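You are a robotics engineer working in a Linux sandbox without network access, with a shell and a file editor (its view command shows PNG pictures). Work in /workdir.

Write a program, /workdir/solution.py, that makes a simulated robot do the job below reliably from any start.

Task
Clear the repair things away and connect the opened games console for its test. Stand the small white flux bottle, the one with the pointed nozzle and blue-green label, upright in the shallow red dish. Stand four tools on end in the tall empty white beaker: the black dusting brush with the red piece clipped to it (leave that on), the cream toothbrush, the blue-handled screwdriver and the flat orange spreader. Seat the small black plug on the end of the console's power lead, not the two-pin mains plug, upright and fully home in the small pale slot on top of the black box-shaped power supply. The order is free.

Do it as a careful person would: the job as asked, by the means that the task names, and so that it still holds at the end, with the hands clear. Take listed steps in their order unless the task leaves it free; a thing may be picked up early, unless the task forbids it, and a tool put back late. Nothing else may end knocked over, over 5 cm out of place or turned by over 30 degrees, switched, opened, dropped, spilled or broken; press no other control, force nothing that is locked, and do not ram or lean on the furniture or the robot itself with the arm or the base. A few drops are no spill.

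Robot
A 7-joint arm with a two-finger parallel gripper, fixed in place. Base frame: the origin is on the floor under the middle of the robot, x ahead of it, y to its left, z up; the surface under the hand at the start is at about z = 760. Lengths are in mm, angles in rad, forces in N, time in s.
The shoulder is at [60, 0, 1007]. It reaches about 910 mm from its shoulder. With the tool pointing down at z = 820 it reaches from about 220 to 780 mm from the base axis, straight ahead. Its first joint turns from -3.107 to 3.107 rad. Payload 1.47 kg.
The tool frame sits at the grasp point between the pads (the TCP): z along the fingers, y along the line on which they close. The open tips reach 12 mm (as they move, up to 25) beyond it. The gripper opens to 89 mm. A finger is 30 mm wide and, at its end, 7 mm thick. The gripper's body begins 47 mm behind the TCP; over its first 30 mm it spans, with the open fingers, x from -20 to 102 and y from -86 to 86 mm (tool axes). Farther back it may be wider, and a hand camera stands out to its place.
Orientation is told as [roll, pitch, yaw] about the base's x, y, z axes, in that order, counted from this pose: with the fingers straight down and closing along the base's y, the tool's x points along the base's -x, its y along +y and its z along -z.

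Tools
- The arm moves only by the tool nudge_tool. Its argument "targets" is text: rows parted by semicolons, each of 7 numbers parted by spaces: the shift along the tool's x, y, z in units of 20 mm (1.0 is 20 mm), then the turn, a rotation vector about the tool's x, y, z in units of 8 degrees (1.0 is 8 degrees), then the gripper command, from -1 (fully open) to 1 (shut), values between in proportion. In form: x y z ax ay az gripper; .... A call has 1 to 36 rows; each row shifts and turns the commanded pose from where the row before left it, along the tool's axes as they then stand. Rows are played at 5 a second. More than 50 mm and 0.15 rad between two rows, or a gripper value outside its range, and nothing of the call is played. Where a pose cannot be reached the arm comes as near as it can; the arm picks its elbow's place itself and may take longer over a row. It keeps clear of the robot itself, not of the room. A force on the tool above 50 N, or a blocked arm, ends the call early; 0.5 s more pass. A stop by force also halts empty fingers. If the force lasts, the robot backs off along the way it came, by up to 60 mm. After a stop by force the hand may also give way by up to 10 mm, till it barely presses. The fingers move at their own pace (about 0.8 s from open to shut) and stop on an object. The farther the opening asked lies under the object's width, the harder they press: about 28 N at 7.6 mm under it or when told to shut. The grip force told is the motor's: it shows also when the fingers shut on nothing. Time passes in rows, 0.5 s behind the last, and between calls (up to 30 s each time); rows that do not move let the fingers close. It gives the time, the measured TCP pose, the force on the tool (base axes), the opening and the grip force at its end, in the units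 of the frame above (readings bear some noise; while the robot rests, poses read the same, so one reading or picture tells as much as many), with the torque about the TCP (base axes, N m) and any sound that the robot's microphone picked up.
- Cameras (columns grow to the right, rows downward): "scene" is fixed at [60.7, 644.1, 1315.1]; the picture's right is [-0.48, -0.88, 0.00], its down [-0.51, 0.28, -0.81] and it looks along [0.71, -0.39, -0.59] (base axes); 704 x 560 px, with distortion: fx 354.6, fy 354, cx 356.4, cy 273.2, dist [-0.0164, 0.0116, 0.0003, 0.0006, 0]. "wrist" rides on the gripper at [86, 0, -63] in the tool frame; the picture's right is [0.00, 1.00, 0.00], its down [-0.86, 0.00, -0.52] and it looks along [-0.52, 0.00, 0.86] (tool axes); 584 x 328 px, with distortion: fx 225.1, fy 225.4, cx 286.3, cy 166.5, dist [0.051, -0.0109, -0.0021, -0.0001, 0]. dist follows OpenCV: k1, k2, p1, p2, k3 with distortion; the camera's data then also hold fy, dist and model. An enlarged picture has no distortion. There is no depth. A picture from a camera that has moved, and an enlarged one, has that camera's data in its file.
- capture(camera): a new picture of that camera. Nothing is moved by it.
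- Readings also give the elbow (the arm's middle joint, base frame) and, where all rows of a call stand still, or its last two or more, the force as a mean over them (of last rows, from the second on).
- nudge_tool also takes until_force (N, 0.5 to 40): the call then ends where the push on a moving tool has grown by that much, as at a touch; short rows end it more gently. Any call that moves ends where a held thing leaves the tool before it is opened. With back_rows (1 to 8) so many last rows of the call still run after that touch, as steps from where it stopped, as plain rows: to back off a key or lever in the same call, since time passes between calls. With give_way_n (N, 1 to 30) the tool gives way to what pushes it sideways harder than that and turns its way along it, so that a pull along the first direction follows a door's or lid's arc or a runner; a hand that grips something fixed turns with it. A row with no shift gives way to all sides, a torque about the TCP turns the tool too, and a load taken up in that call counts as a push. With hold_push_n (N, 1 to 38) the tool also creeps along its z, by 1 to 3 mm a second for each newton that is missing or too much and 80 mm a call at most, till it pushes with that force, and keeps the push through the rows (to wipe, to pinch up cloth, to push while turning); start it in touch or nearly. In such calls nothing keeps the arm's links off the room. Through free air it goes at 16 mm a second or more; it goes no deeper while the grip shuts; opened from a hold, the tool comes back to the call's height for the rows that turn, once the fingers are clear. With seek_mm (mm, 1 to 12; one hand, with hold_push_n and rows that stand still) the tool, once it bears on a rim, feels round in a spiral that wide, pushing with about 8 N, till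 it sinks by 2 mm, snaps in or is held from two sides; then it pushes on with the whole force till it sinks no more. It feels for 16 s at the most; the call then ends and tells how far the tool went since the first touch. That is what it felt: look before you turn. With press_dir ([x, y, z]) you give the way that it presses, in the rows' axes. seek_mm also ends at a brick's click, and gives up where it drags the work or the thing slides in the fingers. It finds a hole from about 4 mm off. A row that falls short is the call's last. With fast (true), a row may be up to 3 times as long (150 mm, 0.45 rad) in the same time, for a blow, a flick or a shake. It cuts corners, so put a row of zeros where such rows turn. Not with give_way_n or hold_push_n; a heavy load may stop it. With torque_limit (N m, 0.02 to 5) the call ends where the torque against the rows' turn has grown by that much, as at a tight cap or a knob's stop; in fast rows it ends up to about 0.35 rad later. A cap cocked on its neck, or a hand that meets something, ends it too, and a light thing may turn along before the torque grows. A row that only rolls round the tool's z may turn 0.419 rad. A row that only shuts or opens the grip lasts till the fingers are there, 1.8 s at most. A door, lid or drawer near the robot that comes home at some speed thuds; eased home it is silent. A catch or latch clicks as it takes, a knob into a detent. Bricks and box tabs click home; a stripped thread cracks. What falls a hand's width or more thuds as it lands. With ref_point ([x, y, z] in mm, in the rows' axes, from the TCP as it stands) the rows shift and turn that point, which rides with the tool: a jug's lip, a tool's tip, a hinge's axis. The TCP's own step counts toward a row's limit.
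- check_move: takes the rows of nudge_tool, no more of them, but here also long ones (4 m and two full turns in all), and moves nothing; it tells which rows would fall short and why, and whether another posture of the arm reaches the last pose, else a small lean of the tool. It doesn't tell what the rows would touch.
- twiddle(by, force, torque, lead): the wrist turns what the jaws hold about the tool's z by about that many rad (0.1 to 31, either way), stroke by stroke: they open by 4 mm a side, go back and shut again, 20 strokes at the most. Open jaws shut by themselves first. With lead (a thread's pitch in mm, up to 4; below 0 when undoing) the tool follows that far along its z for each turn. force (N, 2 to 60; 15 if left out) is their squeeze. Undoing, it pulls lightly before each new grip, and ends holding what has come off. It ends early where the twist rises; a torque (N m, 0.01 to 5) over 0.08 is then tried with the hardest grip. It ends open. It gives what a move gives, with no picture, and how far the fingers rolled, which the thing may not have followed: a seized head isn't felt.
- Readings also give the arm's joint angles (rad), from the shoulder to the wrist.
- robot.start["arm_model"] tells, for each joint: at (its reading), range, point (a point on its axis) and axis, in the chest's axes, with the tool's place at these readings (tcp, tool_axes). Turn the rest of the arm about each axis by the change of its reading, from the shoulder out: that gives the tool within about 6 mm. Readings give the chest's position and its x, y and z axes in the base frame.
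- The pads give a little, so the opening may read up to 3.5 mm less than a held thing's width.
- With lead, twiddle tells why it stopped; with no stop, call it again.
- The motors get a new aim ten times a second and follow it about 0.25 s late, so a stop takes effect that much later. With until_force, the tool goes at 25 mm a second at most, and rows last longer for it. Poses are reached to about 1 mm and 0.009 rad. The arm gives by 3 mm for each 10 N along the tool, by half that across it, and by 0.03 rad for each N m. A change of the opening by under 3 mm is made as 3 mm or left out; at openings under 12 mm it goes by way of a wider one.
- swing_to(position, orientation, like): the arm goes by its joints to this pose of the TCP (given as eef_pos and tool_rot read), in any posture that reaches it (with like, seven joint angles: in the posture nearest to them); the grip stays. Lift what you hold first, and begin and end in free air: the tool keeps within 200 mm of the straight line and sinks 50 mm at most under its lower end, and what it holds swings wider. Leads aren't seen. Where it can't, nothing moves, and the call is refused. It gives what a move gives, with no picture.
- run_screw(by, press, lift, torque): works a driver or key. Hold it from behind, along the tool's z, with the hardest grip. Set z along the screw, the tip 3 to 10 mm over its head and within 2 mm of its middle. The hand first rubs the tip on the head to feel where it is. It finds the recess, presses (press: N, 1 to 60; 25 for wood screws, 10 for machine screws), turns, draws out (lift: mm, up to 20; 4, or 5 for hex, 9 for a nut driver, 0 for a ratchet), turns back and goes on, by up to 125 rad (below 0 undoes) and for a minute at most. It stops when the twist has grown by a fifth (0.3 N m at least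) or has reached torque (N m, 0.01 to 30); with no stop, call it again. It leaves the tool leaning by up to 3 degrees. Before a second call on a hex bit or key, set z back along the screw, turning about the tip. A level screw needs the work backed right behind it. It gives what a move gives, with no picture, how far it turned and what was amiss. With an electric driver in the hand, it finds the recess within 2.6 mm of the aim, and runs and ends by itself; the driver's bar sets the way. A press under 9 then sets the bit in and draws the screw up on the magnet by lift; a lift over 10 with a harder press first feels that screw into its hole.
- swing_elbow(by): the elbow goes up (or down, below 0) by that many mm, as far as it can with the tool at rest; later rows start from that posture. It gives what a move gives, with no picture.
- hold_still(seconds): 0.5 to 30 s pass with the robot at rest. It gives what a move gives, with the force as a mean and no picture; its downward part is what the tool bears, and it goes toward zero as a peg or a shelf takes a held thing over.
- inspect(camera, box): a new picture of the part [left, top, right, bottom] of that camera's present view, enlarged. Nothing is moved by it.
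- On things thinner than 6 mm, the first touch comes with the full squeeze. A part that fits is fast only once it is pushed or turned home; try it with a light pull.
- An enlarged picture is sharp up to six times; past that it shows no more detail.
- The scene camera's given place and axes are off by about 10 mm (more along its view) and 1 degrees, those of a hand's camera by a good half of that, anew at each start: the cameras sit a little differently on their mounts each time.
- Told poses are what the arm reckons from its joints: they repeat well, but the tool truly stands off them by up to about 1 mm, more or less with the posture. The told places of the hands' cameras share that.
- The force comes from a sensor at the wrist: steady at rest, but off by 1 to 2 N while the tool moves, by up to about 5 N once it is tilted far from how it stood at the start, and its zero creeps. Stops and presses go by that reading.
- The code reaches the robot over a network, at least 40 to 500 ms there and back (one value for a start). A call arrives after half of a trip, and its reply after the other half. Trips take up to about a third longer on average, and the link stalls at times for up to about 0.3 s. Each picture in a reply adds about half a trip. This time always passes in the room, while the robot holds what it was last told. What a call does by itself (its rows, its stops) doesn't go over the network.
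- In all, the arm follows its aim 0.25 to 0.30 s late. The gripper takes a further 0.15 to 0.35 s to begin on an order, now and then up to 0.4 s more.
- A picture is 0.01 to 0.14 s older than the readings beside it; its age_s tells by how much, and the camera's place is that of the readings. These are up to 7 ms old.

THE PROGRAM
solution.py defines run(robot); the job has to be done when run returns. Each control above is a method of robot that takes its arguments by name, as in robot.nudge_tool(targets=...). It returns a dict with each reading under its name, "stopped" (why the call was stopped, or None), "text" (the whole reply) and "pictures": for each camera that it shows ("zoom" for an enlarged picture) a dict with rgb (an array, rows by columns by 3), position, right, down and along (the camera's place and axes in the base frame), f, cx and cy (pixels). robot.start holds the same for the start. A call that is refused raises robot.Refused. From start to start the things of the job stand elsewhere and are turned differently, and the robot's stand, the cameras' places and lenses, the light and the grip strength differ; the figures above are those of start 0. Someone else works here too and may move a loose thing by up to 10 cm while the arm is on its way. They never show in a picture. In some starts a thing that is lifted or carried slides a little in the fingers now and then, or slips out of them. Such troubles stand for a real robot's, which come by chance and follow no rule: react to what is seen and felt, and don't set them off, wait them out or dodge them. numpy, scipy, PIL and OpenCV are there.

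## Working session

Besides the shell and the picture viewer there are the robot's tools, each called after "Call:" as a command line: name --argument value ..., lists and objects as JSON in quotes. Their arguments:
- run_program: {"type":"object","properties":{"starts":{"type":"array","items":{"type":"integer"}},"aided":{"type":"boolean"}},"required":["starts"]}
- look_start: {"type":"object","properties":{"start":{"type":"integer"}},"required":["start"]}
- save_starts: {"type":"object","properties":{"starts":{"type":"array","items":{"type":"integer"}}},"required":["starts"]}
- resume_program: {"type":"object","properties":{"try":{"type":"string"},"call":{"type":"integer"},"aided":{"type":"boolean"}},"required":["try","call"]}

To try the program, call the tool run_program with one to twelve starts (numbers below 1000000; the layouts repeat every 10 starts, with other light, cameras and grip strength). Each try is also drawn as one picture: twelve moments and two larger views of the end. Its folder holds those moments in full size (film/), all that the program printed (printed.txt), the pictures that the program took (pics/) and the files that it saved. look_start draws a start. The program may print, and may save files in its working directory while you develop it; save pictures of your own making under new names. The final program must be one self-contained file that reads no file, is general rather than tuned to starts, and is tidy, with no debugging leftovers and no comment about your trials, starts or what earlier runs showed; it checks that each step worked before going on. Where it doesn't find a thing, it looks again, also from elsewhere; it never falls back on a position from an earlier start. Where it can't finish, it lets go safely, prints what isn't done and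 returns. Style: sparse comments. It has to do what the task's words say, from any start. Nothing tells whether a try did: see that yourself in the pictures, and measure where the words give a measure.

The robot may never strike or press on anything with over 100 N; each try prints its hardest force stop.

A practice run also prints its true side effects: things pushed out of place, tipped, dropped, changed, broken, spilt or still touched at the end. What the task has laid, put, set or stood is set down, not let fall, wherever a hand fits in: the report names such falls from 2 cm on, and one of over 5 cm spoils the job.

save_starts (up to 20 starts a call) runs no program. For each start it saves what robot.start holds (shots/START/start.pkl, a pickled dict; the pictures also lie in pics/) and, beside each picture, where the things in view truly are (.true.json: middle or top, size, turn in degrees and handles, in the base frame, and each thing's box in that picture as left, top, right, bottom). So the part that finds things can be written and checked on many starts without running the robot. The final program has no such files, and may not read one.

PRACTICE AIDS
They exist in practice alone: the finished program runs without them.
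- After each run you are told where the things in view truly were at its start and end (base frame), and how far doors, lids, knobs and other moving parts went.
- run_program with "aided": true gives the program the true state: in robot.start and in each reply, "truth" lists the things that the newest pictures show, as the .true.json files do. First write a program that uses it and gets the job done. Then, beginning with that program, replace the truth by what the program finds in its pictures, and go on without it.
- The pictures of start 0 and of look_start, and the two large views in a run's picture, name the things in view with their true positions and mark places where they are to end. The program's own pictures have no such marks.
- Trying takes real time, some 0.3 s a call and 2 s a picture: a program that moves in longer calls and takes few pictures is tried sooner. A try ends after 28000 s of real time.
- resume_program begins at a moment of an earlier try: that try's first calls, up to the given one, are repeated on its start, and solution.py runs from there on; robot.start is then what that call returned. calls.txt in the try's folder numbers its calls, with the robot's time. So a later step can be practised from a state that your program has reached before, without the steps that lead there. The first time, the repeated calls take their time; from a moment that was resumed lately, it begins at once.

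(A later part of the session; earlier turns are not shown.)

```bash
cd /workdir && cat dev/src/24_arm.py dev/src/28_plans.py
```

```text
# ---------------------------------------------------------------- arm

class Chain:
    """Kinematics of the arm for many postures at once, from the model that the robot tells."""

    def __init__(self, start):
        model, chest = start['arm_model'], np.array(start['chest axes'], float)
        self.at = np.array(model['at'])
        self.low, self.high = np.array(model['range']).T + [[.07], [-.07]]
        self.low[3] = .45
        self.points = np.array(model['point']) @ chest + start['chest position']
        self.axes = unit(np.array(model['axis']) @ chest)
        self.tcp = np.array(model['tcp']) @ chest + start['chest position']
        self.tool = Rotation.from_matrix((np.array(model['tool_axes']) @ chest).T).as_matrix()

    def forward(self, q):
        """TCP, tool axes, and a point on each joint's axis with its direction."""
        q = np.atleast_2d(q) - self.at
        rot, shift = np.tile(np.eye(3), (len(q), 1, 1)), np.zeros((len(q), 3))
        points, axes = np.empty((2, len(q), 7, 3))
        for j in range(7):
            points[:, j], axes[:, j] = rot @ self.points[j] + shift, rot @ self.axes[j]
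            cross, angle = np.cross(np.eye(3), self.axes[j]), q[:, j, None, None]
            rot = rot @ (np.eye(3) + np.sin(angle) * cross + (1 - np.cos(angle)) * (cross @ cross))
            shift = points[:, j] - rot @ self.points[j]
        return rot @ self.tcp + shift, rot @ self.tool, points, axes

    def seed(self, p, axes, flipped):
        """Rough elbow-up postures, with the wrist bent one way or the other."""
        wrist = p - 247 * axes[:, :, 2] - SHOULDER
        radius = np.hypot(wrist[:, 0], wrist[:, 1])
        q = np.zeros((len(p), 7))
        q[:, 0] = np.arctan2(wrist[:, 1], wrist[:, 0])
        q[:, 1] = np.interp(radius, [150, 400, 600, 720], [-.6, .1, .7, 1.2]) - wrist[:, 2] / 900
        q[:, 3] = np.interp(radius, [150, 400, 600, 720], [2.6, 1.8, 1.2, .6])
        q[:, 5] = np.pi / 2
        _, tool, _, joint_axes = self.forward(q)
        across, forearm, fingers = tool[:, :, 2], joint_axes[:, 4], axes[:, :, 2]
        q[:, 4] = np.arctan2((np.cross(across, fingers) * forearm).sum(1), (across * fingers).sum(1))
        q[:, 5] = np.arccos(np.clip((forearm * fingers).sum(1), -1, 1))
        if flipped:
            q[:, 4], q[:, 5] = wrap(q[:, 4] + np.pi), -q[:, 5]
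        rest = self.forward(q)[1].transpose(0, 2, 1) @ axes
        q[:, 6] = np.arctan2(rest[:, 1, 0] - rest[:, 0, 1], rest[:, 0, 0] + rest[:, 1, 1])
        return np.clip(q, self.low, self.high)

    def solve(self, p, axes, q, rounds=28):
        """Postures near q for these poses, as near as they can be reached, and whether they are."""
        for i in range(rounds):
            tcp, tool, points, joint_axes = self.forward(q)
            twist = Rotation.from_matrix(axes @ tool.transpose(0, 2, 1)).as_rotvec()
            error = np.hstack([(p - tcp) / 300, twist])
            jacobian = np.concatenate([np.cross(joint_axes, tcp[:, None] - points) / 300, joint_axes], 2)
            pull = -q * [0, 0, .3, 0, 0, 0, 0] * (i < rounds - 8)
            left = error - np.einsum('nji,nj->ni', jacobian, pull)
            damping = (5e-4 + .1 * (error ** 2).sum(1))[:, None, None] * np.eye(6)
            weights = np.linalg.solve(jacobian.transpose(0, 2, 1) @ jacobian + damping, left[..., None])
            step = pull + (jacobian @ weights)[..., 0]
            q = np.clip(q + step / np.maximum(1, np.abs(step).max(1) / .35)[:, None], self.low, self.high)
        return q, np.abs(error).max(1) < .004


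HOPELESS = 12.
HAND_BALLS = np.array([(0, -25, -72, 27), (0, 25, -72, 27), (0, -20, -115, 36), (0, 20, -115, 36),
                       (0, 0, -160, 48), (0, 0, -205, 48), (0, 0, -247, 50), (-50, 0, -105, 27),
                       (86, -9, -63, 24), (86, 9, -63, 24), (58, 0, -100, 20)], float)


def finger_balls(gap):
    tip = tip_reach(gap)
    profile = ((11, 3.5, tip - 4, 4), (9, 5, tip - 13, 6), (7, 8, tip - 24, 8), (4, 12, tip - 42, 12), (0, 22, -45, 19))
    return np.array([(front * x, side * (gap / 2 + y), z, radius)
                     for x, y, z, radius in profile for front in (-1, 1) for side in (-1, 1)])


def to_segment(points, a, b):
    share = np.clip(((points - a) * (b - a)).sum(-1) / ((b - a) ** 2).sum(-1), 0, 1)
    return np.linalg.norm(points - a - share[..., None] * (b - a), axis=-1)


def placed(balls, p, axes):
    return p[:, None] + balls[:, :3] @ axes.transpose(0, 2, 1), balls[:, 3]


def tightness(room):
    return (9 * ramp(room, 24, -76)) ** 2


@dataclass(eq=False)
class Option:
    """A pose of the tool, and the offsets from it through which the tool comes there in straight lines."""
    p: np.ndarray
    axes: np.ndarray
    way: tuple = ()
    cost: float = 0.
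    note: object = None
    posture: np.ndarray = None


class Arm:
    def __init__(self, robot, bench):
        self.robot, self.bench = robot, bench
        self.chain = Chain(robot.start)
        self.lens = robot.start['pictures']['wrist']
        self.mount_error, self.white = np.zeros(6), None
        self.opening = OPEN
        self.load = self.grip = None
        self._read(robot.start)

    def _read(self, reply):
        if 'eef_pos' in reply:
            self.p = np.array(reply['eef_pos'], float)
            self.axes = Rotation.from_euler('xyz', reply['tool_rot']).as_matrix() @ TOOL_DOWN
            self.q = np.array(reply['joint angles'], float)
            self.gap = reply['finger_gap']
            self.force = np.array(reply['wrist_force'], float)

    def call(self, control, **arguments):
        try:
            reply = getattr(self.robot, control)(**arguments)
        except self.robot.Refused as refusal:
            raise Refusal(f'the robot refused {control}: {refusal}') from None
        self._read(reply)
        if self.load is not None and self.gap < self.grip.width / 3:
            lost, self.load = self.load, None
            raise Trouble(f'the {lost.shape.name} slipped out of the fingers')
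        return reply

    def carried(self):
        return self.load.carried(self.p, self.axes)

    def _targets(self, rows):
        command = np.clip(1 - 2 * self.opening / OPEN, -1, 1)
        return '; '.join(' '.join(f'{value:.4f}' for value in (*row, command)) for row in rows)

    def _line(self, start, start_axes, p, axes, step):
        twist = Rotation.from_matrix(start_axes.T @ axes).as_rotvec()
        count = np.ceil(max(np.linalg.norm(p - start) / step, np.linalg.norm(twist) / .14))
        count = int(np.clip(count, 1, 36))
        return [(*((p - start) @ start_axes @ turn(twist * i / count) / count / 20), *(twist / count / (8 * DEG)))
                for i in range(count)]

    def can_reach(self, option):
        rows, start, start_axes = [], self.p, self.axes
        for offset in (*option.way[1:], 0):
            rows += self._line(start, start_axes, option.p + offset, option.axes, 25)
            start, start_axes = option.p + offset, option.axes
        return not self.call('check_move', targets=self._targets(rows)).get('would fall short')

    def move(self, p, axes=None, step=25., force=None):
        """Go in a straight line, with `force` only as far as a touch."""
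        rows = self._line(self.p, self.axes, p, self.axes if axes is None else axes, step)
        reply = self.call('nudge_tool', targets=self._targets(rows), **({'until_force': force} if force else {}))
        if reply['stopped'] and not force:
            raise Trouble(f'a move was stopped: {reply["stopped"]}')
        return reply

    def set_fingers(self, opening):
        self.opening = opening
        self.call('nudge_tool', targets=self._targets(np.zeros((2, 6))))

    def swing(self, q):
        p, axes = (value[0] for value in self.chain.forward(q)[:2])
        angles = Rotation.from_matrix(axes @ TOOL_DOWN).as_euler('xyz')
        reply = self.call('swing_to', position=p.tolist(), orientation=angles.tolist(), like=q.tolist())
        if reply['stopped']:
            raise Trouble(f'a swing was stopped: {reply["stopped"]}')

    def look(self, at=None, span=None):
        """A picture from the hand, enlarged to `span` mm around a place if one is given."""
        if at is None:
            picture = self.call('capture', camera='wrist')['pictures']['wrist']
        else:
            local = (at - self.p - self.axes @ CAMERA) @ self.axes @ CAMERA_AXES - self.mount_error[:3]
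            size = np.array(self.lens['rgb'].shape[1::-1])
            half = size / 2 * np.clip(span / local[2] * self.lens['f'] / size[1], 1 / 6, 1)
            middle = local[:2] / local[2] * self.lens['f'] + [self.lens['cx'], self.lens['cy']]
            middle = np.clip(middle, half, size - half)
            frame = [int(value) for value in (*(middle - half), *(middle + half))]
            picture = self.call('inspect', camera='wrist', box=frame)['pictures']['zoom']
        view = View(picture, self.p, self.axes, self.white)
        view.correct(self.mount_error)
        view.hide([self.p + corners @ self.axes.T for corners in finger_solids(self.gap, 4 if self.white is None else 1)])
        return view

    def _fine_balls(self, gap):
        return finger_balls(gap) if self.load is None else np.vstack([finger_balls(gap), self.load.balls()])

    def _beside(self, centres, radii):
        return (np.minimum(self.bench.distance(centres), centres[..., 2] - TABLE) - radii).min(1)

    def hand_room(self, p, axes, gap):
        """Least distance of the hand from anything. Fingers and load need less, so theirs counts threefold."""
        centres, radii = placed(self._fine_balls(gap), p, axes)
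        return np.minimum(3 * (self.bench.distance(centres) - radii).min(1), self._beside(*placed(HAND_BALLS, p, axes)))

    def arm_room(self, q, gap):
        """Least distance of the forearm from anything, and of the hand from the arm."""
        p, axes, joints, joint_axes = self.chain.forward(q)
        forearm = joints[:, 4, None] - joint_axes[:, 4, None] * np.array([0., 60, 130, 200, 270, 340])[:, None]
        centres, radii = placed(np.vstack([HAND_BALLS, self._fine_balls(gap)]), p, axes)
        own = np.minimum(to_segment(centres, at_height(SHOULDER, TABLE - 50), SHOULDER),
                         to_segment(centres, SHOULDER, joints[:, 3, None])) - 85
        return np.minimum((own - radii).min(1), self._beside(forearm, np.array([70, 75, 60, 55, 55, 60])))

    def _postures(self, points, axes, flipped, gap):
        """The first posture of each way through these points, and how awkward the way is."""
        q, reached = self.chain.solve(points[-1], axes, self.chain.seed(points[-1], axes, flipped))
        path = [q]
        for p in points[-2::-1]:
            q, fine = self.chain.solve(p, axes, q, 16)
            reached &= fine
            path += list(np.linspace(path[-1], q, 4)[1:])
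        path = np.array(path)
        room = self.arm_room(path.reshape(-1, 7), gap).reshape(len(path), -1).min(0)
        slack = np.minimum(path - self.chain.low, self.chain.high - path).min((0, 2))
        cost = (tightness(room) + 1.5 * ramp(slack, .25, 0) + ramp(path[..., 1].min(0), -.8, -1.2)
                + 12 * ramp(np.ptp(path, axis=0).max(1), .6, 1.8) ** 2 + 1.5 * ramp(np.abs(q[:, 4]), 1.9, 3)
                + .08 * np.abs(q - self.q).max(1))
        return q, np.where(reached, cost, np.inf)

    def rank(self, options, gap=None, batch=250):
        """The options that can be reached, with the cost of tight room and awkward postures added; best first."""
        if not options:
            return []
        gap = gap or self.gap
        axes = np.array([option.axes for option in options])
        points = np.array([[option.p + offset for offset in (*option.way, 0)] for option in options]).swapaxes(0, 1)
        samples = [points[0], *(p for a, b in zip(points, points[1:]) for p in np.linspace(a, b, 5)[1:])]
        costs = tightness(np.min([self.hand_room(p, axes, gap) for p in samples], 0)) + [o.cost for o in options]
        order, ranked = np.argsort(costs), []
        for some in np.split(order, range(batch, len(order), batch)):
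            if costs[some[0]] > min([HOPELESS] + [option.cost + .3 for option in ranked]):
                break
            for flipped in (False, True):
                postures, extra = self._postures(points[:, some], axes[some], flipped, gap)
                ranked += [replace(options[i], cost=cost, posture=q)
                           for i, q, cost in zip(some, postures, costs[some] + extra) if cost < HOPELESS]
        return sorted(ranked, key=lambda option: option.cost)

    def _route(self, goal, lift, straight):
        """Postures from here to the goal: up, across and down again."""
        (here, there), _, _, _ = self.chain.forward(np.array([self.q, goal]))
        count = int(np.ceil(max(np.abs(goal - self.q)[:6].max() / .8, abs(goal[6] - self.q[6]) / 1.6, .1)))
        q = np.linspace(self.q, goal, count + 1)
        p, axes, _, _ = self.chain.forward(q)
        line = np.linspace(here, there, count + 1)
        p = line if straight else np.column_stack([p[:, :2], line[:, 2]])
        if lift is not None:
            p[:, 2] = max(here[2], there[2]) + lift
        stops = [self.q]
        for stop in [*self.chain.solve(p, axes, q, 8)[0], goal]:
            if np.abs(stop - stops[-1]).max() > .03:
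                stops.append(stop)
        return np.array(stops if len(stops) > 1 else [self.q, goal])

    def travel(self, goal):
        """Swing to a posture by the lowest route that has room, keeping a load over the bench."""
        best = None
        for lift, straight in product((None, 0, 50, 100, 160), (True, False)):
            stops = self._route(goal, lift, straight)
            path = np.vstack([np.linspace(a, b, 14) for a, b in zip(stops, stops[1:])])
            p, axes, _, _ = self.chain.forward(path)
            fine, radii = placed(self._fine_balls(self.gap), p, axes)
            room = np.min([self._beside(fine, radii), self.hand_room(p, axes, self.gap),
                           self.arm_room(path, self.gap)], 0)
            wanted = np.minimum(*(np.linalg.norm(p - p[i], axis=1) / 5 + room[i] for i in (0, -1)))
            cost = np.maximum(np.minimum(wanted, 45) - 5 - room, 0).max() + len(stops) + (lift or 0) / 25
            if self.load is not None:
                cost += np.maximum(50 - self.bench.from_edge(p + axes @ self.load.place), 0).max() / 8
            if best is None or cost < best[0]:
                best = cost, stops
        for stop in best[1][1:]:
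            self.swing(stop)

    def approach(self, ranked):
        """Go to the start of the way of the best option from which the robot can go on."""
        failed = []
        for option in ranked:
            if len(failed) < 4 and all(np.abs(option.posture - posture).max() > .3 for posture in failed):
                with suppress(Refusal):
                    self.travel(option.posture)
                    if not option.way or self.can_reach(option):
                        return option
                failed.append(option.posture)
        raise Trouble('there is no clear way for the hand')


# ---------------------------------------------------------------- grips and goals

@dataclass(eq=False)
class Grip:
    """Where the low corner of the finger tips goes on a thing, and which way along it the fingers lean.

    Angles are in degrees, the preferred one first. `foot` is the end that the thing is stood on.
    """
    point: tuple
    width: float
    foot: tuple = None
    direction: float = 0.
    opening: float = 48.
    tilts: tuple = (45, 52, 38, 60, 30)
    skews: tuple = (0, -10, 10, -20, 20, -30, 30, -42, 42)
    rolls: tuple = (0,)
    cost: float = 0.

    @property
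    def corner(self):
        return np.array([-15, 0, tip_reach(self.width)])


def middle_grips(x, width):
    return [Grip((x, 0, 1.5), width, direction=direction, tilts=(10, 25, 45), rolls=(0, -10, 10))
            for direction in (0, 180)]


GRIPS = {
    SPREADER: [Grip((-50, 0, 1.5), 10.5, (62.5, 0, 1)), Grip((28, 0, 1.5), 10.5, (-62.5, 0, 4), 180, cost=2.5)],
    SCREWDRIVER: [Grip((-53, 0, 1.5), 15, (65.5, 0, 7.5))],
    TOOTHBRUSH: [Grip((-80, 0, 1.5), 14, (94, 0, 6)), Grip((66, 0, 1.5), 14, (-94, 0, 9), 180, cost=2.5)],
    BRUSH: [Grip((-37, 0, 2), 67.5, (98, 0, 9.5), opening=81, tilts=(30, 36, 24, 42), skews=(0, -4, 4))],
    BOTTLE: [Grip((0, 0, 38), 33, opening=70, tilts=(38, 46, 54), skews=tuple(range(0, 360, 15)))],
    PLUG: [Grip((24, 0, 6), 11, direction=180, opening=32, tilts=(0,), skews=(0, -10, 10),
                rolls=(0, -5, 5, -9, 9, -13, 13, -18, 18))],
}
TURNING_GRIPS = {SPREADER: middle_grips(-10, 10.5), SCREWDRIVER: middle_grips(-25, 15),
                 TOOTHBRUSH: middle_grips(15, 14), BRUSH: middle_grips(25, 15)}


def grasp(seen, grip, tilt, skew, roll):
    axes = hand(seen.yaw + (grip.direction + skew) * DEG, tilt * DEG, roll * DEG)
    p = seen.point(grip.point) - axes @ grip.corner
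    p[2] += max(TABLE + 1.5 + abs(axes[2, 1]) * (grip.opening / 2 + 7) - seen.point(grip.point)[2], 0)
    cost = grip.cost + abs(tilt - grip.tilts[0]) / 15 + (roll / 12) ** 2 + (not seen.shape.round) * (skew / 22) ** 2
    return Option(p, axes, (60 * (UP - axes[:, 2]),), cost, (seen, grip, tilt, skew, roll))


def grasps(seen, grips):
    return [grasp(seen, grip, *angles) for grip in grips for angles in product(grip.tilts, grip.skews, grip.rolls)]


def gripped(shape, grip, tilt):
    """A thing in the axes of the tool, once the pads have squared it up."""
    axes = hand(grip.direction * DEG, tilt * DEG).T
    return Sighting(shape, grip.corner - axes @ grip.point, axes)


@dataclass(eq=False)
class Goal:
    """A pose for the load relative to what takes it, the way in to it, and the height left under it."""
    place: np.ndarray
    axes: np.ndarray
    entry: np.ndarray
    cost: float = 0.
    drop: float = 0.
    side: float = 0.

    def option(self, load, origin):
        axes = self.axes @ load.axes.T
        return Option(origin + self.place - axes @ load.place, axes, (self.entry,), self.cost, self)


def leaning(grip, foot, top, spin, drop, cost, side=0.):
    """A tool on its end in the beaker, from `foot` on the floor to `top` at the rim, held from the side `spin`."""
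    along = unit(top - foot + (BEAKER_HEIGHT - BEAKER_FLOOR) * UP)
    axes = turn_between(UP, along) @ Rotation.from_euler('zyz', [-grip.direction * DEG, np.pi / 2, spin]).as_matrix()
    place = foot + BEAKER_FLOOR * UP + drop * along - axes @ grip.foot
    return Goal(place, axes, (158 - drop) * along, cost + (drop / 16) ** 2, drop, side)


AROUND = np.arange(0, 360, 15) * DEG


def beaker_goals(shape, grip, side):
    """The short tools lean to one side, the brush takes the middle and the toothbrush what is left."""
    if shape is BRUSH:
        return [leaning(grip, turn(UP * spin) @ [shift + lean, sideways, 0], shift * heading(spin), spin, drop,
                        abs(lean - 12) / 20 + abs(shift) / 10 + sideways / 15, spin + np.pi)
                for spin, lean, sideways, shift, drop in product(AROUND, (12, 2, 22), (0, 9), (0, -5, 5), (15, 19, 25))]
    if shape is TOOTHBRUSH:
        return [leaning(grip, foot * heading(way), top * heading(way), spin, 0, abs(top - foot - 12) / 20)
                for way, spin, (foot, top) in product(AROUND, AROUND[::2], ((16, 28), (24, 30), (8, 20)))]
    return [leaning(grip, foot * heading(way + half), top * heading(way + half), way + half + np.pi + swerve, drop,
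                    3 * np.sin(way - side) ** 2 + .5 * np.sin((way - side) / 2) ** 2 + abs(swerve) + (14 - foot) / 12, way)
            for way, half, swerve, (foot, top), drop
            in product(AROUND, (-.6, .6), (0, -.4, .4, -.8, .8), ((14, 26), (4, 21)), (0, 7, 15))]


def crowding(goal, balls, others):
    """How much a tool on its way to a goal presses on those already there. Low down they give way easily."""
    centres = goal.place + balls[:, :3] @ goal.axes.T + np.array([0, .15, .3])[:, None, None] * goal.entry
    room = np.minimum(others.query(centres, distance_upper_bound=20)[0], 20) - balls[:, 3]
    return np.where(centres[..., 2] > 100, 9 * ramp(room, 8, -4) ** 2, 2 * ramp(room, 2, -8)).max()


def dish_goals():
    return [Goal(DISH_FLOOR * UP, turn(UP * spin), 60 * UP) for spin in AROUND]
```

```bash
cd /workdir && cat dev/src/30_job.py; cat dev/overlay.py; cat dev/build.sh dev/sum.sh dev/lg.sh
```

```text
# ---------------------------------------------------------------- the job

# Azimuth, radius and height of the camera, the side it looks from and the tilt of the hand.
SURVEY = ((70, 430, 1130, 30, 20), (58, 700, 1120, -20, 38), (35, 400, 1170, -70, 31), (25, 690, 1160, 40, 31),
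          (0, 680, 1150, -45, 25), (-5, 380, 1170, 70, 31), (-35, 520, 1150, 0, 10))
TOOLS = {SPREADER: 'orange', SCREWDRIVER: 'blue', BRUSH: 'red', TOOTHBRUSH: 'straw'}


def differ(a, b, distance, angle):
    return np.linalg.norm(a.p - b.p) > distance or Rotation.from_matrix(a.axes.T @ b.axes).magnitude() > angle


class Job:
    def __init__(self, robot):
        self.bench = Bench()
        self.things = self.bench.things
        self.arm = Arm(robot, self.bench)
        self.done = set()
        self.surveys = 0
        self.side = None
        self.crowd = np.zeros((0, 3))

    # looking

    def survey(self):
        """Look over the whole bench, each time from somewhat different places."""
        arm, views = self.arm, []
        self.bench.regard()
        if arm.load is None:
            arm.set_fingers(OPEN)
        for azimuth, radius, height, side, tilt in SURVEY[::-1 if arm.p[1] < 0 else 1]:
            azimuth = (azimuth + (0, 9, -9)[self.surveys % 3]) * DEG
            camera = at_height(SHOULDER + radius * heading(azimuth), height)
            poses = [(hand(azimuth + (side + swerve) * DEG, tilt * DEG), abs(swerve)) for swerve in (0, -20, 20)]
            arm.approach(arm.rank([Option(camera - axes @ CAMERA, axes, cost=cost / 10) for axes, cost in poses]))
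            views.append(arm.look())
        self.surveys += 1
        if arm.white is None:
            arm.mount_error = camera_error(views)
            arm.white = np.median([view.white for view in views], 0)
        for shape in (BEAKER, DISH, SUPPLY, BOTTLE, *TOOLS):
            if shape not in self.done and not (shape is DISH and BOTTLE in self.done):
                seen = find(shape, views)
                if seen is not None:
                    self.things[shape] = seen
                elif shape in GRIPS:
                    self.things.pop(shape, None)
        self.bench.carve(views)

    def holds(self, shape):
        return self.arm.load is not None and self.arm.load.shape is shape

    def known(self, shape):
        if shape not in self.things:
            raise Trouble(f'the {shape.name} was not found')
        return self.things[shape]

    def look_down(self, place, distance, span=None):
        """A picture of a place from nearly above it, past the fingers and what they hold."""
        arm = self.arm
        self.bench.regard()
        if arm.load is None and arm.opening < OPEN:
            arm.set_fingers(OPEN)
        ray = CAMERA_AXES @ unit(np.array([0, -.1, 1] if arm.load is None else [.4, -.2, 1]))
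        options = []
        for azimuth, tilt in product(AROUND, (25, 35, 45, 55)):
            axes = hand(azimuth, tilt * DEG)
            slant = (axes @ arm.load.axes)[2, 2] if self.holds(BOTTLE) else -(axes @ ray)[2]
            options.append(Option(place - axes @ (CAMERA + distance * ray), axes, cost=20 * (1 - slant)))
        arm.approach(arm.rank(options))
        view = arm.look(place, span) if span else arm.look()
        if arm.load is not None:
            self.measure_load(view)
            view.hide(arm.carried().solids())
        return view

    def locate(self, shape, view):
        """Find a thing again near where it was, and if this picture does not show it, look from higher up."""
        was = self.known(shape).place
        seen = find(shape, [view], was)
        if seen is None:
            view = self.look_down(was, 400)
            seen = find(shape, [view], was, 170)
        if seen is None:
            raise Trouble(f'the {shape.name} is not where it was')
        rim = rim_centre(view, seen.place + BEAKER_HEIGHT * UP) if shape is BEAKER else None
        self.things[shape] = seen if rim is None else replace(seen, place=at_height(rim, TABLE))
        return self.things[shape]

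    def measure_load(self, view):
        """Correct the way that a tool points in the fingers."""
        arm = self.arm
        told = arm.carried()
        if told.shape in TOOLS:
            seen = refine(told, [view], (3, 1.5, .7), told.axes.T[1:2], told.axes.T[2:], arm.grip.point)
            if seen.score > .3:
                arm.load = seen.held(arm.p, arm.axes)

    def check_beaker(self):
        """Look into the beaker: which tools stand in it, and where they take up room."""
        for _ in range(2):
            was = self.known(BEAKER).place
            view = self.look_down(was + BEAKER_HEIGHT * UP, 240)
            if apart(self.locate(BEAKER, view).place, was) < 20:
                break
        grid = np.mgrid[-42:43:3, -42:43:3, 48:136:6].reshape(3, -1).T.astype(float)
        radius = np.hypot(grid[:, 0], grid[:, 1])
        shown = {shape: (radius < 43) & (view.sample(colour, self.things[BEAKER].place + grid) > .5)
                 for shape, colour in TOOLS.items()}
        inside = {shape for shape, cells in shown.items() if cells[grid[:, 2] > 125].mean() > .008}
        self.crowd = grid[(shown[SPREADER] | shown[SCREWDRIVER]) & (grid[:, 2] < 66 + 1.6 * radius)]
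        self.bench.contents = grid[shown[BRUSH] & (grid[:, 2] > 100) & (BRUSH in inside)]
        self.bench.beaker_top = BEAKER_HEIGHT + (65 if TOOTHBRUSH in inside else 8)
        return inside

    def check_dish(self):
        middle = self.known(DISH).place + DISH_FLOOR * UP
        seen = refine(Sighting(BOTTLE, middle, np.eye(3)), [self.look_down(middle, 330)], (3, 1.5, .8))
        return seen.score > BOTTLE.least and apart(seen.place, middle) < 14

    def check_socket(self):
        supply = self.known(SUPPLY)
        socket = supply.point(SOCKET)
        view = self.look_down(socket, 200, 80)
        top = barrel_centre(view, socket + BARREL_LENGTH * UP, -supply.axes[:, 1])
        return ring_centre(view, socket, 6) is None and top is not None and apart(top, socket) < 5

    # handling

    def feel_down(self, p, back):
        """Go to `p` against the direction `back`, slowly at the end, and ease off from a touch."""
        arm = self.arm
        touched = arm.move(p + 14 * back, step=5, force=3.5)['stopped'] or arm.move(p, step=2, force=2.5)['stopped']
        if touched:
            arm.move(arm.p + 1.5 * back)
        return bool(touched)

    def close_on(self, option):
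        """Go down on a thing and grip it. True if it is in the fingers as planned."""
        arm, (seen, grip, tilt) = self.arm, option.note[:3]
        arm.move(option.p + option.way[0] * .55, option.axes)
        self.feel_down(option.p, unit(option.way[0]))
        if np.linalg.norm(arm.p - option.p) > 5:
            return False
        short = (option.p - arm.p) @ arm.axes * [1, 0, 1]
        arm.set_fingers(0)
        if abs(arm.gap - grip.width) > 6:
            return False
        load = gripped(seen.shape, grip, tilt)
        load = replace(load, place=load.place + short)
        if seen.shape in TOOLS:
            view = arm.look()
            squared = load.carried(arm.p, arm.axes)
            held = max((refine(start, [view], (3, 1.5, .7), squared.axes.T[1:2], pivot=grip.point)
                        for start in (squared, seen)), key=lambda sighting: sighting.score)
            rival = find(seen.shape, [view], seen.place)
            if rival is not None and rival.score > held.score and apart(rival.place, held.place) > 12:
                return False
            if grip.foot is not None and held.score < .3:
                return False
            load = held.held(arm.p, arm.axes)
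        arm.load, arm.grip = load, grip
        return True

    def pick(self, shape, grips):
        arm, missed = self.arm, []
        for _ in range(6):
            self.bench.regard(but=shape)
            options = [replace(option, cost=option.cost + sum(not differ(option, miss, 8, .1) for miss in missed))
                       for option in grasps(self.known(shape), grips)]
            ranked = arm.rank(options, grips[0].opening)
            arm.set_fingers(grips[0].opening)
            planned = arm.approach(ranked)
            hover = arm.p
            seen = self.locate(shape, arm.look(self.things[shape].place, 110) if shape is PLUG else arm.look())
            option = grasp(seen, *planned.note[1:])
            if differ(option, planned, 14, 10 * DEG) or np.linalg.norm(arm.p - hover) > 5:
                continue
            if self.close_on(option):
                del self.things[shape]
                arm.move(arm.p + (62 * UP if shape is PLUG else option.way[0]))
                return
            missed.append(option)
            arm.set_fingers(grips[0].opening)
            arm.move(option.p + option.way[0])
            self.locate(shape, arm.look())
        raise Trouble(f'the fingers could not take the {shape.name}')

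    def bring(self, container, goals):
        """Carry the load to just over a container, looking at it again on the way."""
        arm, was = self.arm, self.known(container)
        view = self.look_down(at_height(was.place, was.solids()[0][:, 2].max()), 270)
        origin = self.locate(container, view).place
        self.bench.regard(but=container, open_beaker=container is BEAKER)
        return arm.approach(arm.rank([goal.option(arm.load, origin) for goal in goals], arm.grip.width + 10))

    def let_go(self, clearance=14.):
        arm = self.arm
        arm.load = None
        arm.set_fingers(min(arm.gap + clearance, OPEN))
        arm.move(arm.p - 45 * arm.axes[:, 2] + 10 * UP, step=10)
        arm.move(arm.p + 40 * UP)

    def put_down(self):
        """Lay the load on a free patch of the bench where it is easy to take again."""
        arm, bench, shape = self.arm, self.bench, self.arm.load.shape
        bench.regard()
        grip, spots = GRIPS[shape][0], []
        for radius, azimuth, swerve in product(range(300, 661, 45), np.arange(-60, 85, 6) * DEG, (0, -.6, .6)):
            seen = Sighting(shape, at_height(SHOULDER + radius * heading(azimuth), TABLE), turn(UP * (azimuth + swerve)))
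            balls = seen.balls()
            room = np.minimum(bench.distance(balls[:, :3]), bench.from_edge(balls[:, :3]) - 40) - balls[:, 3]
            if room.min() > 15:
                cost = apart(seen.place, arm.p) / 250 + 2 * ramp(room.min(), 60, 15) + abs(swerve)
                spots.append(replace(grasp(seen, grip, grip.tilts[0], 0, 0), cost=cost))
        goals = [Goal(spot.note[0].place, spot.note[0].axes, 60 * UP, spot.cost)
                 for spot in arm.rank(spots, grip.opening, batch=len(spots))]
        option = arm.approach(arm.rank([goal.option(arm.load, 0) for goal in goals], arm.grip.opening))
        self.feel_down(option.p - 6 * UP, UP)
        self.things[shape] = Sighting(shape, option.note.place, option.note.axes)
        self.let_go(22)

    def turn_if_awkward(self, shape):
        """Lay a tool down elsewhere first if the hand cannot take it well by its end."""
        self.bench.regard(but=shape)
        direct, turning = (min([HOPELESS] + [o.cost for o in self.arm.rank(grasps(self.known(shape), grips), grips[0].opening)])
                           for grips in (GRIPS[shape], TURNING_GRIPS[shape]))
        if direct > max(5, turning + 1.5):
            self.pick(shape, TURNING_GRIPS[shape])
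            self.put_down()

    def brush_side(self):
        """The side of the beaker that faces away from the hand when it brings the brush."""
        arm, grip = self.arm, GRIPS[BRUSH][0]
        self.bench.regard(open_beaker=True)
        load, origin = gripped(BRUSH, grip, grip.tilts[0]), self.known(BEAKER).place
        ranked = arm.rank([goal.option(load, origin) for goal in beaker_goals(BRUSH, grip, 0)], grip.width + 10)
        return ranked[0].note.side if ranked else 0.

    def insert(self, option):
        """Lower a tool into the beaker. True if it is down, with the rim around it where it should be."""
        arm, along = self.arm, unit(option.way[0])
        if arm.move(option.p + 65 * along, step=5, force=3.5)['stopped']:
            return False
        view = arm.look()
        view.hide(arm.carried().solids())
        expected = self.things[BEAKER].place + BEAKER_HEIGHT * UP
        rim = rim_centre(view, expected)
        if rim is None or apart(rim, expected) > 8:
            return False
        self.feel_down(option.p + rim - expected - (option.note.drop == 0) * 3 * along, along)
        return (arm.p - option.p) @ along + option.note.drop < 30

    def push_plug(self, seat, axes):
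        """Push the plug down at this pose of the tool. True if it then stands a light pull."""
        arm = self.arm
        arm.move(seat + 8 * UP, axes, 5)
        arm.move(seat - 8 * UP, axes, 1.5, 3)
        arm.move(arm.p - 22 * UP, step=2, force=20)
        return bool(arm.move(arm.p + 6 * UP, step=.8, force=2.5)['stopped']) and arm.force[2] < 1

    # steps

    def stand_tool(self, shape):
        arm = self.arm
        if self.side is None:
            self.side = self.brush_side()
        self.turn_if_awkward(shape)
        self.pick(shape, GRIPS[shape])
        goals = beaker_goals(shape, arm.grip, self.side)
        if len(self.crowd):
            balls, others = shape.balls(), cKDTree(self.crowd)
            goals = [replace(goal, cost=goal.cost + crowding(goal, balls, others)) for goal in goals]
        for _ in range(2):
            option = self.bring(BEAKER, goals)
            if self.insert(option):
                break
            arm.move(option.p + option.way[0], step=10)
            goals = [replace(goal, cost=goal.cost + (not differ(goal.option(arm.load, self.things[BEAKER].place), option, 10, .2)))
                     for goal in goals]
        else:
            raise Trouble(f'the {shape.name} does not go down into the beaker')
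        self.side = option.note.side
        self.let_go()
        if shape not in self.check_beaker():
            raise Trouble(f'the {shape.name} is not in the beaker')

    def stand_bottle(self, shape):
        arm = self.arm
        self.pick(shape, GRIPS[shape])
        for _ in range(3):
            option = self.bring(DISH, dish_goals())
            if self.feel_down(option.p - 8 * UP, UP) and arm.p[2] - option.p[2] < 10:
                break
            arm.move(option.p + option.way[0])
        else:
            raise Trouble('the flux bottle does not come down on the floor of the dish')
        self.things[shape] = arm.carried()
        self.let_go(22)
        if not self.check_dish():
            raise Trouble('the flux bottle does not stand in the dish')

    def seat_plug(self, shape):
        arm = self.arm
        view = self.look_down(self.known(SUPPLY).point(SOCKET), 260, 230)
        supply = self.things[SUPPLY]
        socket = ring_centre(view, supply.point(SOCKET), 9)
        if socket is None:
            raise Trouble('the socket was not found')
        self.things[SUPPLY] = supply = replace(supply, place=supply.place + socket - supply.point(SOCKET))
        view.hide([corners for other, seen in self.things.items() if other in TOOLS for corners in seen.solids()])
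        plug = find(PLUG, [view], socket)
        if plug is None:
            raise Trouble('the plug was not found')
        self.things[PLUG] = plug
        self.pick(PLUG, GRIPS[PLUG])
        upright = turn(UP * (supply.yaw + np.pi / 2))
        axes = upright @ arm.load.axes.T
        barrel = arm.load.point(BARREL_END)
        for offset in ((0, 0), (0, 0), (1.5, 0), (-1.5, 0), (0, 1.5), (0, -1.5)):
            arm.move(socket + upright @ [9, 0, 12] - axes @ barrel, axes, 10)
            view = arm.look(socket, 60)
            ring = ring_centre(view, socket, 7)
            end = barrel_centre(view, arm.p + arm.axes @ barrel, -upright[:, 0])
            if ring is None:
                raise Trouble('the socket is not where it was')
            if end is not None:
                barrel = (end - arm.p) @ arm.axes
            if self.push_plug(ring + upright @ [*offset, 0] - axes @ barrel, axes):
                break
            arm.move(arm.p + 6 * UP, step=5)
        else:
            raise Trouble('the plug does not go home')
        self.things[PLUG] = Sighting(PLUG, socket - BARREL_END, upright)
        self.let_go(20)
        if not self.check_socket():
            raise Trouble('the plug is not in its socket')

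    def free_hand(self):
        """Set down what the hand holds and take the hand out of the way."""
        arm = self.arm
        if arm.load is not None and not self.holds(PLUG):
            with suppress(Trouble):
                self.put_down()
        with suppress(Trouble):
            if arm.load is not None:
                arm.move(at_height(arm.p, TABLE + 20), step=8, force=3)
                self.let_go()
        if arm.p[2] < TABLE + 220:
            arm.move(arm.p - 30 * arm.axes[:, 2] + 70 * UP, step=10, force=8)

    def run(self):
        self.survey()
        steps = {SPREADER: self.stand_tool, SCREWDRIVER: self.stand_tool, BRUSH: self.stand_tool,
                 PLUG: self.seat_plug, BOTTLE: self.stand_bottle, TOOTHBRUSH: self.stand_tool}
        for shape, step in steps.items():
            for _ in range(3):
                try:
                    step(shape)
                    self.done.add(shape)
                    break
                except Trouble as trouble:
                    print(f'Trouble: {trouble}.')
                    self.free_hand()
                    self.survey()
        left = [shape.name for shape in steps if shape not in self.done]
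        print(f'Not done: {", ".join(left)}.' if left else 'All done.')


def run(robot):
    Job(robot).run()


# ======== DEV OVERLAY (not part of the final program)
import pickle as _pk, time as _time, traceback as _tb
np.set_printoptions(precision=1, suppress=True, linewidth=200)
_LOG = open('log.txt', 'w'); _T = {}; _N = [0, 0, 0.]
_NAMES = {'beaker': 'water beaker', 'flux bottle': 'flux bottle', 'spreader': 'paste spreader', 'screwdriver': 'torx screwdriver', 'toothbrush': 'toothbrush', 'dish': 'screw dish', 'brush': 'dusting brush', 'power supply': 'console power supply', 'plug': 'console lead plug'}
def _log(*a): print(*a, file=_LOG, flush=True)
def _tr(name):
    t = _T.get(_NAMES[name]); return '' if t is None else 'TRUE %s yaw %s tilt %s z %s' % (t['centre'], t['yaw'], t['tilt'], t['foot_top_z'])
def _s(x):
    if isinstance(x, Sighting): return '%s@%s yaw %.0f pitch %.0f sc %.2f' % (x.shape.name, x.place, x.yaw / DEG, np.arcsin(np.clip(-x.axes[2, 0], -1, 1)) / DEG, x.score)
    if isinstance(x, Option):
        n = x.note
        n = 'grip%s %s' % (n[1].point, n[2:]) if isinstance(n, tuple) else ('goal %s drop %s side %.0f c%.1f' % (n.place, n.drop, n.side / DEG, n.cost) if isinstance(n, Goal) else '')
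        return 'opt %s z%s cost %.1f %s q%s' % (x.p, np.array2string(x.axes[:, 2], precision=2), x.cost, n, x.posture)
    if isinstance(x, Shape): return x.name
    if isinstance(x, (list, tuple, set)): return '[%s]' % ', '.join(map(_s, list(x)[:4])) if len(x) < 5 else '[%d]' % len(x)
    if isinstance(x, View): return 'v%s' % getattr(x, 'n', '?')
    if isinstance(x, (Grip, Job, Arm, Goal)): return ''
    return str(x)
_call = Arm.call
def _call2(self, control, **k):
    robot = self.robot
    class P:
        Refused = robot.Refused
        def __getattr__(s, name):
            def f(**kk):
                try: r = getattr(robot, name)(**kk)
                except robot.Refused as e: _N[0] += 1; _log('    #%d %s REFUSED %s' % (_N[0], name, e)); raise
                _N[0] += 1
                for t in r.get('truth') or []:
                    if 'centre' in t: _T[t['name']] = t
                if 'pictures' in r and r['pictures']: _P[0] = list(r['pictures'].values())[0]
                if 'eef_pos' in r and name not in ('capture', 'inspect'):
                    ex = (' STOP ' + r['stopped'][:60] if r['stopped'] else '') + (' HEARD %s' % r['heard'] if r.get('heard') else '') + (' SHORT' if 'short' in r['text'] else '')
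                    if name == 'swing_to' and np.abs(np.array(k['like']) - r['joint angles']).max() > .25: ex += ' POSTURE %s vs %s' % (np.array(r['joint angles']), np.array(k['like']))
                    _log('    #%d t%.0f %s%s %s F%s gap %.1f%s' % (_N[0], r['time'], name[:5], '!%g' % k['until_force'] if 'until_force' in k else '', np.array(r['eef_pos']), np.array(r['wrist_force']), r['finger_gap'], ex))
                elif name == 'check_move' and r.get('would fall short'): _log('    #%d check %s' % (_N[0], r['would fall short']))
                return r
            return f
    self.robot = P()
    try: return _call(self, control, **k)
    finally: self.robot = robot
_P = [None]
Arm.call = _call2
_look = Arm.look
def _look2(self, *a, **k):
    v = _look(self, *a, **k); _N[1] += 1; v.n = _N[1]
    _pk.dump(dict(_P[0], tcp=self.p, R=self.axes, gap=self.gap, white=self.white, err=self.mount_error, truth=dict(_T), load=None if self.load is None else (self.load.shape.name, self.load.place, self.load.axes),
                  things={s.name: (t.place, t.axes) for s, t in self.bench.things.items()}), open('v%02d.pkl' % v.n, 'wb'))
    _log('    look v%d' % v.n)
    t = self.load and _T.get(_NAMES[self.load.shape.name])
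    if t:
        c = self.carried(); corners = np.vstack([x[2] for x in c.shape.parts[:1 if c.shape is BOTTLE else 9]]); mid = (corners.min(0) + corners.max(0)) / 2
        if c.shape is BOTTLE: mid[2] = 43
        _log('    HAND v%d %s true-est (thing axes) %s tilt true %s est %.0f' % (v.n, c.shape.name, (np.array(t['centre']) - c.point(mid)) @ c.axes, t['tilt'], np.arccos(np.clip(c.axes[2, 2], -1, 1)) / DEG))
    return v
Arm.look = _look2
def _wrap(owner, name, head=False):
    f = owner[name] if isinstance(owner, dict) else getattr(owner, name)
    def g(*a, **k):
        t0 = _time.process_time()
        if head: _log('%s %s (#%d)' % (name.upper(), ' '.join(_s(x) for x in a[:2]), _N[0]))
        try: r = f(*a, **k)
        except Trouble as e: _log('  %s TROUBLE %s' % (name, e)); raise
        sh = [x for x in a if isinstance(x, Shape)]
        if r is not None or not head: _log('  %s(%s) -> %s %s [%.1fs]' % (name, ' '.join(_s(x) for x in a[:2]).strip(), _s(r), _tr(sh[0].name) if sh else '', _time.process_time() - t0))
        return r
    if isinstance(owner, dict): owner[name] = g
    else: setattr(owner, name, g)
for _n in ('find', 'ring_centre', 'barrel_centre', 'rim_centre', 'camera_error'):
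    if _n in globals(): _wrap(globals(), _n)
for _n in ('survey', 'stand_tool', 'stand_bottle', 'seat_plug', 'pick', 'free_hand', 'bring', 'put_down', 'review', 'turn_over'):
    if hasattr(Job, _n): _wrap(Job, _n, True)
for _n in ('check_beaker', 'check_dish', 'check_socket', 'brush_side', 'push_plug', 'insert', 'close_on'):
    if hasattr(Job, _n): _wrap(Job, _n)
_app = Arm.approach
def _app2(self, ranked):
    o = _app(self, ranked)
    if o.way or o.cost > 1: _log('  chose', _s(o), 'of', len(ranked), 'no.', ranked.index(o))
    return o
Arm.approach = _app2
_ml = Job.measure_load
def _ml2(self, *a, **k):
    arm = self.arm; before = arm.load; r = _ml(self, *a, **k)
    if arm.load is not None: _log('  load', _s(arm.load.carried(arm.p, arm.axes)), 'moved', before.axes.T @ (arm.load.place - before.place), 'turned %.1f' % (Rotation.from_matrix(before.axes.T @ arm.load.axes).magnitude() / DEG), _tr(arm.load.shape.name))
    return r
Job.measure_load = _ml2
_cb = Job.check_beaker
def _cb2(self):
    r = _cb(self); b = _T.get('water beaker')
    for n in ('paste spreader', 'torx screwdriver', 'dusting brush', 'toothbrush'):
        t = _T.get(n)
        if b and t and t['centre'][2] > 790: d = np.array(t['centre']) - b['centre']; _log('    IN %s r %.0f dir %.0f yaw %s tilt %s z %s' % (n, np.hypot(*d[:2]), bearing(d) / DEG, t['yaw'], t['tilt'], t['foot_top_z']))
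    return r
Job.check_beaker = _cb2
_run = run
def run(robot):
    _pk.dump(robot.start, open('start.pkl', 'wb'))
    try: _run(robot)
    except Exception: _log(_tb.format_exc()); raise
#!/bin/bash
cd /workdir
if [ "$1" = final ]; then cat dev/src/*.py > solution.py; else cat dev/src/*.py dev/overlay.py $1 > solution.py; fi
python3 -m pyflakes solution.py 2>/dev/null | head; wc -l solution.py
#!/bin/bash
# troubles and in-hand deviations
for d in /workdir/runs/$1*; do echo "== $(basename $d) $(grep -c '    #' $d/log.txt) calls $(grep -o ' t[0-9]* ' $d/log.txt | tail -1)"; python3 - $d <<'PY'
import re,sys
for l in open(sys.argv[1]+'/log.txt'):
    m=re.search(r'HAND (v\d+) (.*) true-est \(thing axes\) \[(.*)\] tilt true (\S+) est (\S+)',l)
    if m:
        d=[float(x) for x in m[3].split()]; dt=float(m[4])-float(m[5])
        if max(map(abs,d))>4.5 or abs(dt)>(8 if m[2]=='plug' else 3.5): print('   HAND',m[1],m[2],d,'tilt',m[4],m[5])
    elif re.search(r'TROUBLE|-> False|Traceback|Error|REFUSED|POSTURE|HEARD(?!.*(snap))|stopped by',l) : print('  ',re.sub(r'\(opt.*\) ->',' ->',l.strip())[:150])
PY
done
#!/bin/bash
# brief log
for d in /workdir/runs/$1*; do echo "== $d"; grep -v "look v" $d/log.txt | awk '/^SURVEY/{s=1;print;next} /^[A-Z]/{s=0} !(s&&/find/)' | grep -E -v "^    #" | grep -v -E "^  (bring|camera_error)" | sed -e 's/ pitch -0//; s/ \[[0-9.]*s\]$//; s/  */ /g; s/\.0,/,/g; s/\.0\]/]/g' | cut -c1-${2:-170}; done
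```

```bash
cd /workdir && cat dev/lab.py dev/sub.py dev/show.py; ls runs | tail -15; nproc; free -g
```

```text
import glob,pickle,time,sys,os
for f in sorted(glob.glob('/workdir/dev/src/[0-2]*.py')): exec(compile(open(f).read(),f,'exec'))
np.set_printoptions(precision=2,suppress=True,linewidth=170)
def LV(f,gap=89,white=None):
    d=pickle.load(open(f+'.pkl','rb')); v=View(d,d['tcp'],d['R'],white); v.tcp,v.tool=d['tcp'],d['R']; v.hide([v.tcp+c@v.tool.T for c in finger_solids(d.get('gap',gap))]); return v
def survey(d,cal=True):
    V=[LV(f'{d}/s{i}') for i in range(7)]
    if cal:
        if not os.path.exists(d+'/cal.npy'): np.save(d+'/cal.npy',camera_error(V))
        e=np.load(d+'/cal.npy')
        for v in V: v.correct(e)
    return V
def TR(d): return pickle.load(open(d+'/truth.pkl','rb'))
DIRS=sorted(glob.glob('/workdir/runs/014_*'))
PAL={'wood':(30,50,80),'grey':(110,110,110),'pale':(255,255,255),'cream':(120,255,255),'orange':(0,140,255),'red':(0,0,255),'blue':(255,0,0),'teal':(200,200,0)}
def classes(v):
    im=np.zeros(v.rgb.shape,float)
    for k,c in PAL.items():
        w=np.nan_to_num(v.colour(k))[...,None]; im=im*(1-w)+w*np.array(c)
    im[v.clear==0]=im[v.clear==0]*.3+(60,0,60)
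    return im.astype(np.uint8)
def tile(ims,nc,out):
    H=max(i.shape[0] for i in ims); W=max(i.shape[1] for i in ims); M=np.zeros((-(-len(ims)//nc)*H,nc*W,3),np.uint8)
    for k,i in enumerate(ims): M[k//nc*H:k//nc*H+i.shape[0],k%nc*W:k%nc*W+i.shape[1]]=i if i.ndim==3 else i[...,None]
    cv2.imwrite(out,M)
def S_(shape,p,a=0): return Sighting(shape,p,turn(UP*a))
def truth_of(shape,T):
    g=lambda n,k='centre':at_height(T[n][k],TABLE)
    y=lambda n,o=0:(T[n]['yaw']+o)*DEG
    m={'beaker':'water beaker','flux bottle':'flux bottle','spreader':'paste spreader','screwdriver':'torx screwdriver','toothbrush':'toothbrush'}
    if shape.name in m: return S_(shape,g(m[shape.name]),0 if shape.round else y(m[shape.name]))
    if shape.name=='dish': return S_(shape,g('screw dish_top','top'))
    if shape.name=='brush': a=y('dusting brush',90); return S_(shape,g('dusting brush')+turn(UP*a)@[-31.9,-3,0],a)
    if shape.name=='power supply': return S_(shape,g('console power supply'),y('console power supply',180))
    if shape.name=='plug': a=y('console lead plug',180); return S_(shape,g('console lead plug')-heading(a)*8.1,a)
def err(s,t): 
    if s is None: return 'NONE'
    d=turn(-UP*t.yaw)@(s.place-t.place); return '%5.1f %5.1f %4.0f %.2f'%(d[0],d[1],wrap(s.yaw-t.yaw)/DEG,s.score)
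for f in sorted(glob.glob('/workdir/dev/src/[3-9]*.py')): exec(compile(open(f).read(),f,'exec'))
SH={s.name:s for s in globals().copy().values() if isinstance(s,Shape)}
def RV(run,n,hide_load=False):
    d=pickle.load(open(glob.glob('/workdir/runs/%s*/v%02d.pkl'%(run,n))[0],'rb')); v=View(d,d['tcp'],d['R'],d['white']); v.correct(d['err']); v.tcp,v.tool=d['tcp'],d['R']; v.hide([v.tcp+c@v.tool.T for c in finger_solids(d['gap'],1)])
    v.d=d; v.T=d['truth']; v.things={SH[k]:Sighting(SH[k],*t) for k,t in d['things'].items()}; v.load=d['load'] and Sighting(SH[d['load'][0]],*d['load'][1:]); v.label='%s v%d'%(run,n)
    if hide_load and v.load: v.hide(v.load.carried(v.tcp,v.tool).solids())
    return v
def draw(v,seen=(),im=None,colour=(0,255,0)):
    im=v.rgb[...,::-1].copy() if im is None else im
    for s in seen:
        if s is None: continue
        for c in s.solids(): cv2.polylines(im,[cv2.convexHull(np.round(v.project(c)*8).astype(np.int32))],True,colour,1,cv2.LINE_AA,3)
    cv2.putText(im,getattr(v,'label',''),(4,14),0,.5,(0,255,255),1); return im
def scatter(sets,xr,yr,label='',S=380):
    im=np.full((S,S,3),255,np.uint8); px=lambda x,y:(int((x-xr[0])/(xr[1]-xr[0])*S),int(S-(y-yr[0])/(yr[1]-yr[0])*S))
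    for x in np.arange(xr[0],xr[1],xr[2]): cv2.line(im,px(x,yr[0]),px(x,yr[1]),(225,225,225)); cv2.putText(im,'%.3g'%round(x,3),px(x,yr[0]),0,.35,(0,0,0))
    for y in np.arange(yr[0],yr[1],yr[2]): cv2.line(im,px(xr[0],y),px(xr[1],y),(225,225,225)); cv2.putText(im,'%.3g'%round(y,3),px(xr[0],y),0,.35,(0,0,0))
    for X,Y,c in sets:
        for x,y in zip(X,Y): cv2.circle(im,px(x,y),1,c,-1)
    cv2.putText(im,label,(40,14),0,.5,(0,0,0)); return im
def sub(f,a,b):
    f='/workdir/dev/src/'+[x for x in __import__('os').listdir('/workdir/dev/src') if x.startswith(f)][0]
    s=open(f).read(); assert s.count(a)==1,(f,a,s.count(a)); open(f,'w').write(s.replace(a,b))
def between(f,a,b,new):
    f='/workdir/dev/src/'+[x for x in __import__('os').listdir('/workdir/dev/src') if x.startswith(f)][0]
    s=open(f).read(); assert s.count(a)==1,(f,a,s.count(a)); i=s.index(a); j=s.index(b,i) if b else len(s); open(f,'w').write(s[:i]+new+s[j:])
exec(open('/workdir/dev/lab.py').read())
ims=[]
for a in sys.argv[2:]:
    run,ns=a.split(':')
    for n in ns.split(','):
        c=n.endswith('c'); p=n.endswith('p'); v=RV(run,int(n.rstrip('cp')))
        ims.append(draw(v,[] if p else [v.load and v.load.carried(v.tcp,v.tool)],classes(v) if c else None))
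tile(ims,int(sys.argv[1]),'/workdir/v/m.png')
015_start23
016_start23
017_start32
017_start35
017_start38
018_start40
018_start41
018_start42
018_start43
018_start44
018_start45
018_start46
018_start47
018_start48
018_start49
2
               total        used        free      shared  buff/cache   available
Mem:               3           0           3           0           0           3
Swap:              0           0           0
```

```bash
cd /workdir && sed -n '/^STAND_TOOL brush/,/^SEAT_PLUG/p' runs/018_start45/log.txt | cut -c1-200 | grep -v "swing" | head -150
```

```text
(no output)
```

```bash
cd /workdir && grep -n "^[A-Z]" runs/018_start45/log.txt | head -40; 
```

```text
1:SURVEY  (#0)
33:STAND_TOOL  spreader (#22)
35:PICK  spreader (#22)
51:BRING  beaker (#34)
83:STAND_TOOL  screwdriver (#52)
84:PICK  screwdriver (#52)
101:BRING  beaker (#65)
137:STAND_TOOL  brush (#86)
138:PICK  brush (#86)
153:BRING  beaker (#97)
169:BRING  beaker (#105)
193:FREE_HAND  (#118)
194:PUT_DOWN  (#118)
208:SURVEY  (#131)
237:STAND_TOOL  brush (#153)
238:PICK  brush (#153)
253:BRING  beaker (#164)
273:BRING  beaker (#174)
308:SEAT_PLUG  plug (#193)
314:PICK  plug (#196)
346:STAND_BOTTLE  flux bottle (#218)
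347:PICK  flux bottle (#218)
361:BRING  dish (#229)
382:STAND_TOOL  toothbrush (#244)
383:PICK  toothbrush (#244)
400:BRING  beaker (#257)
```

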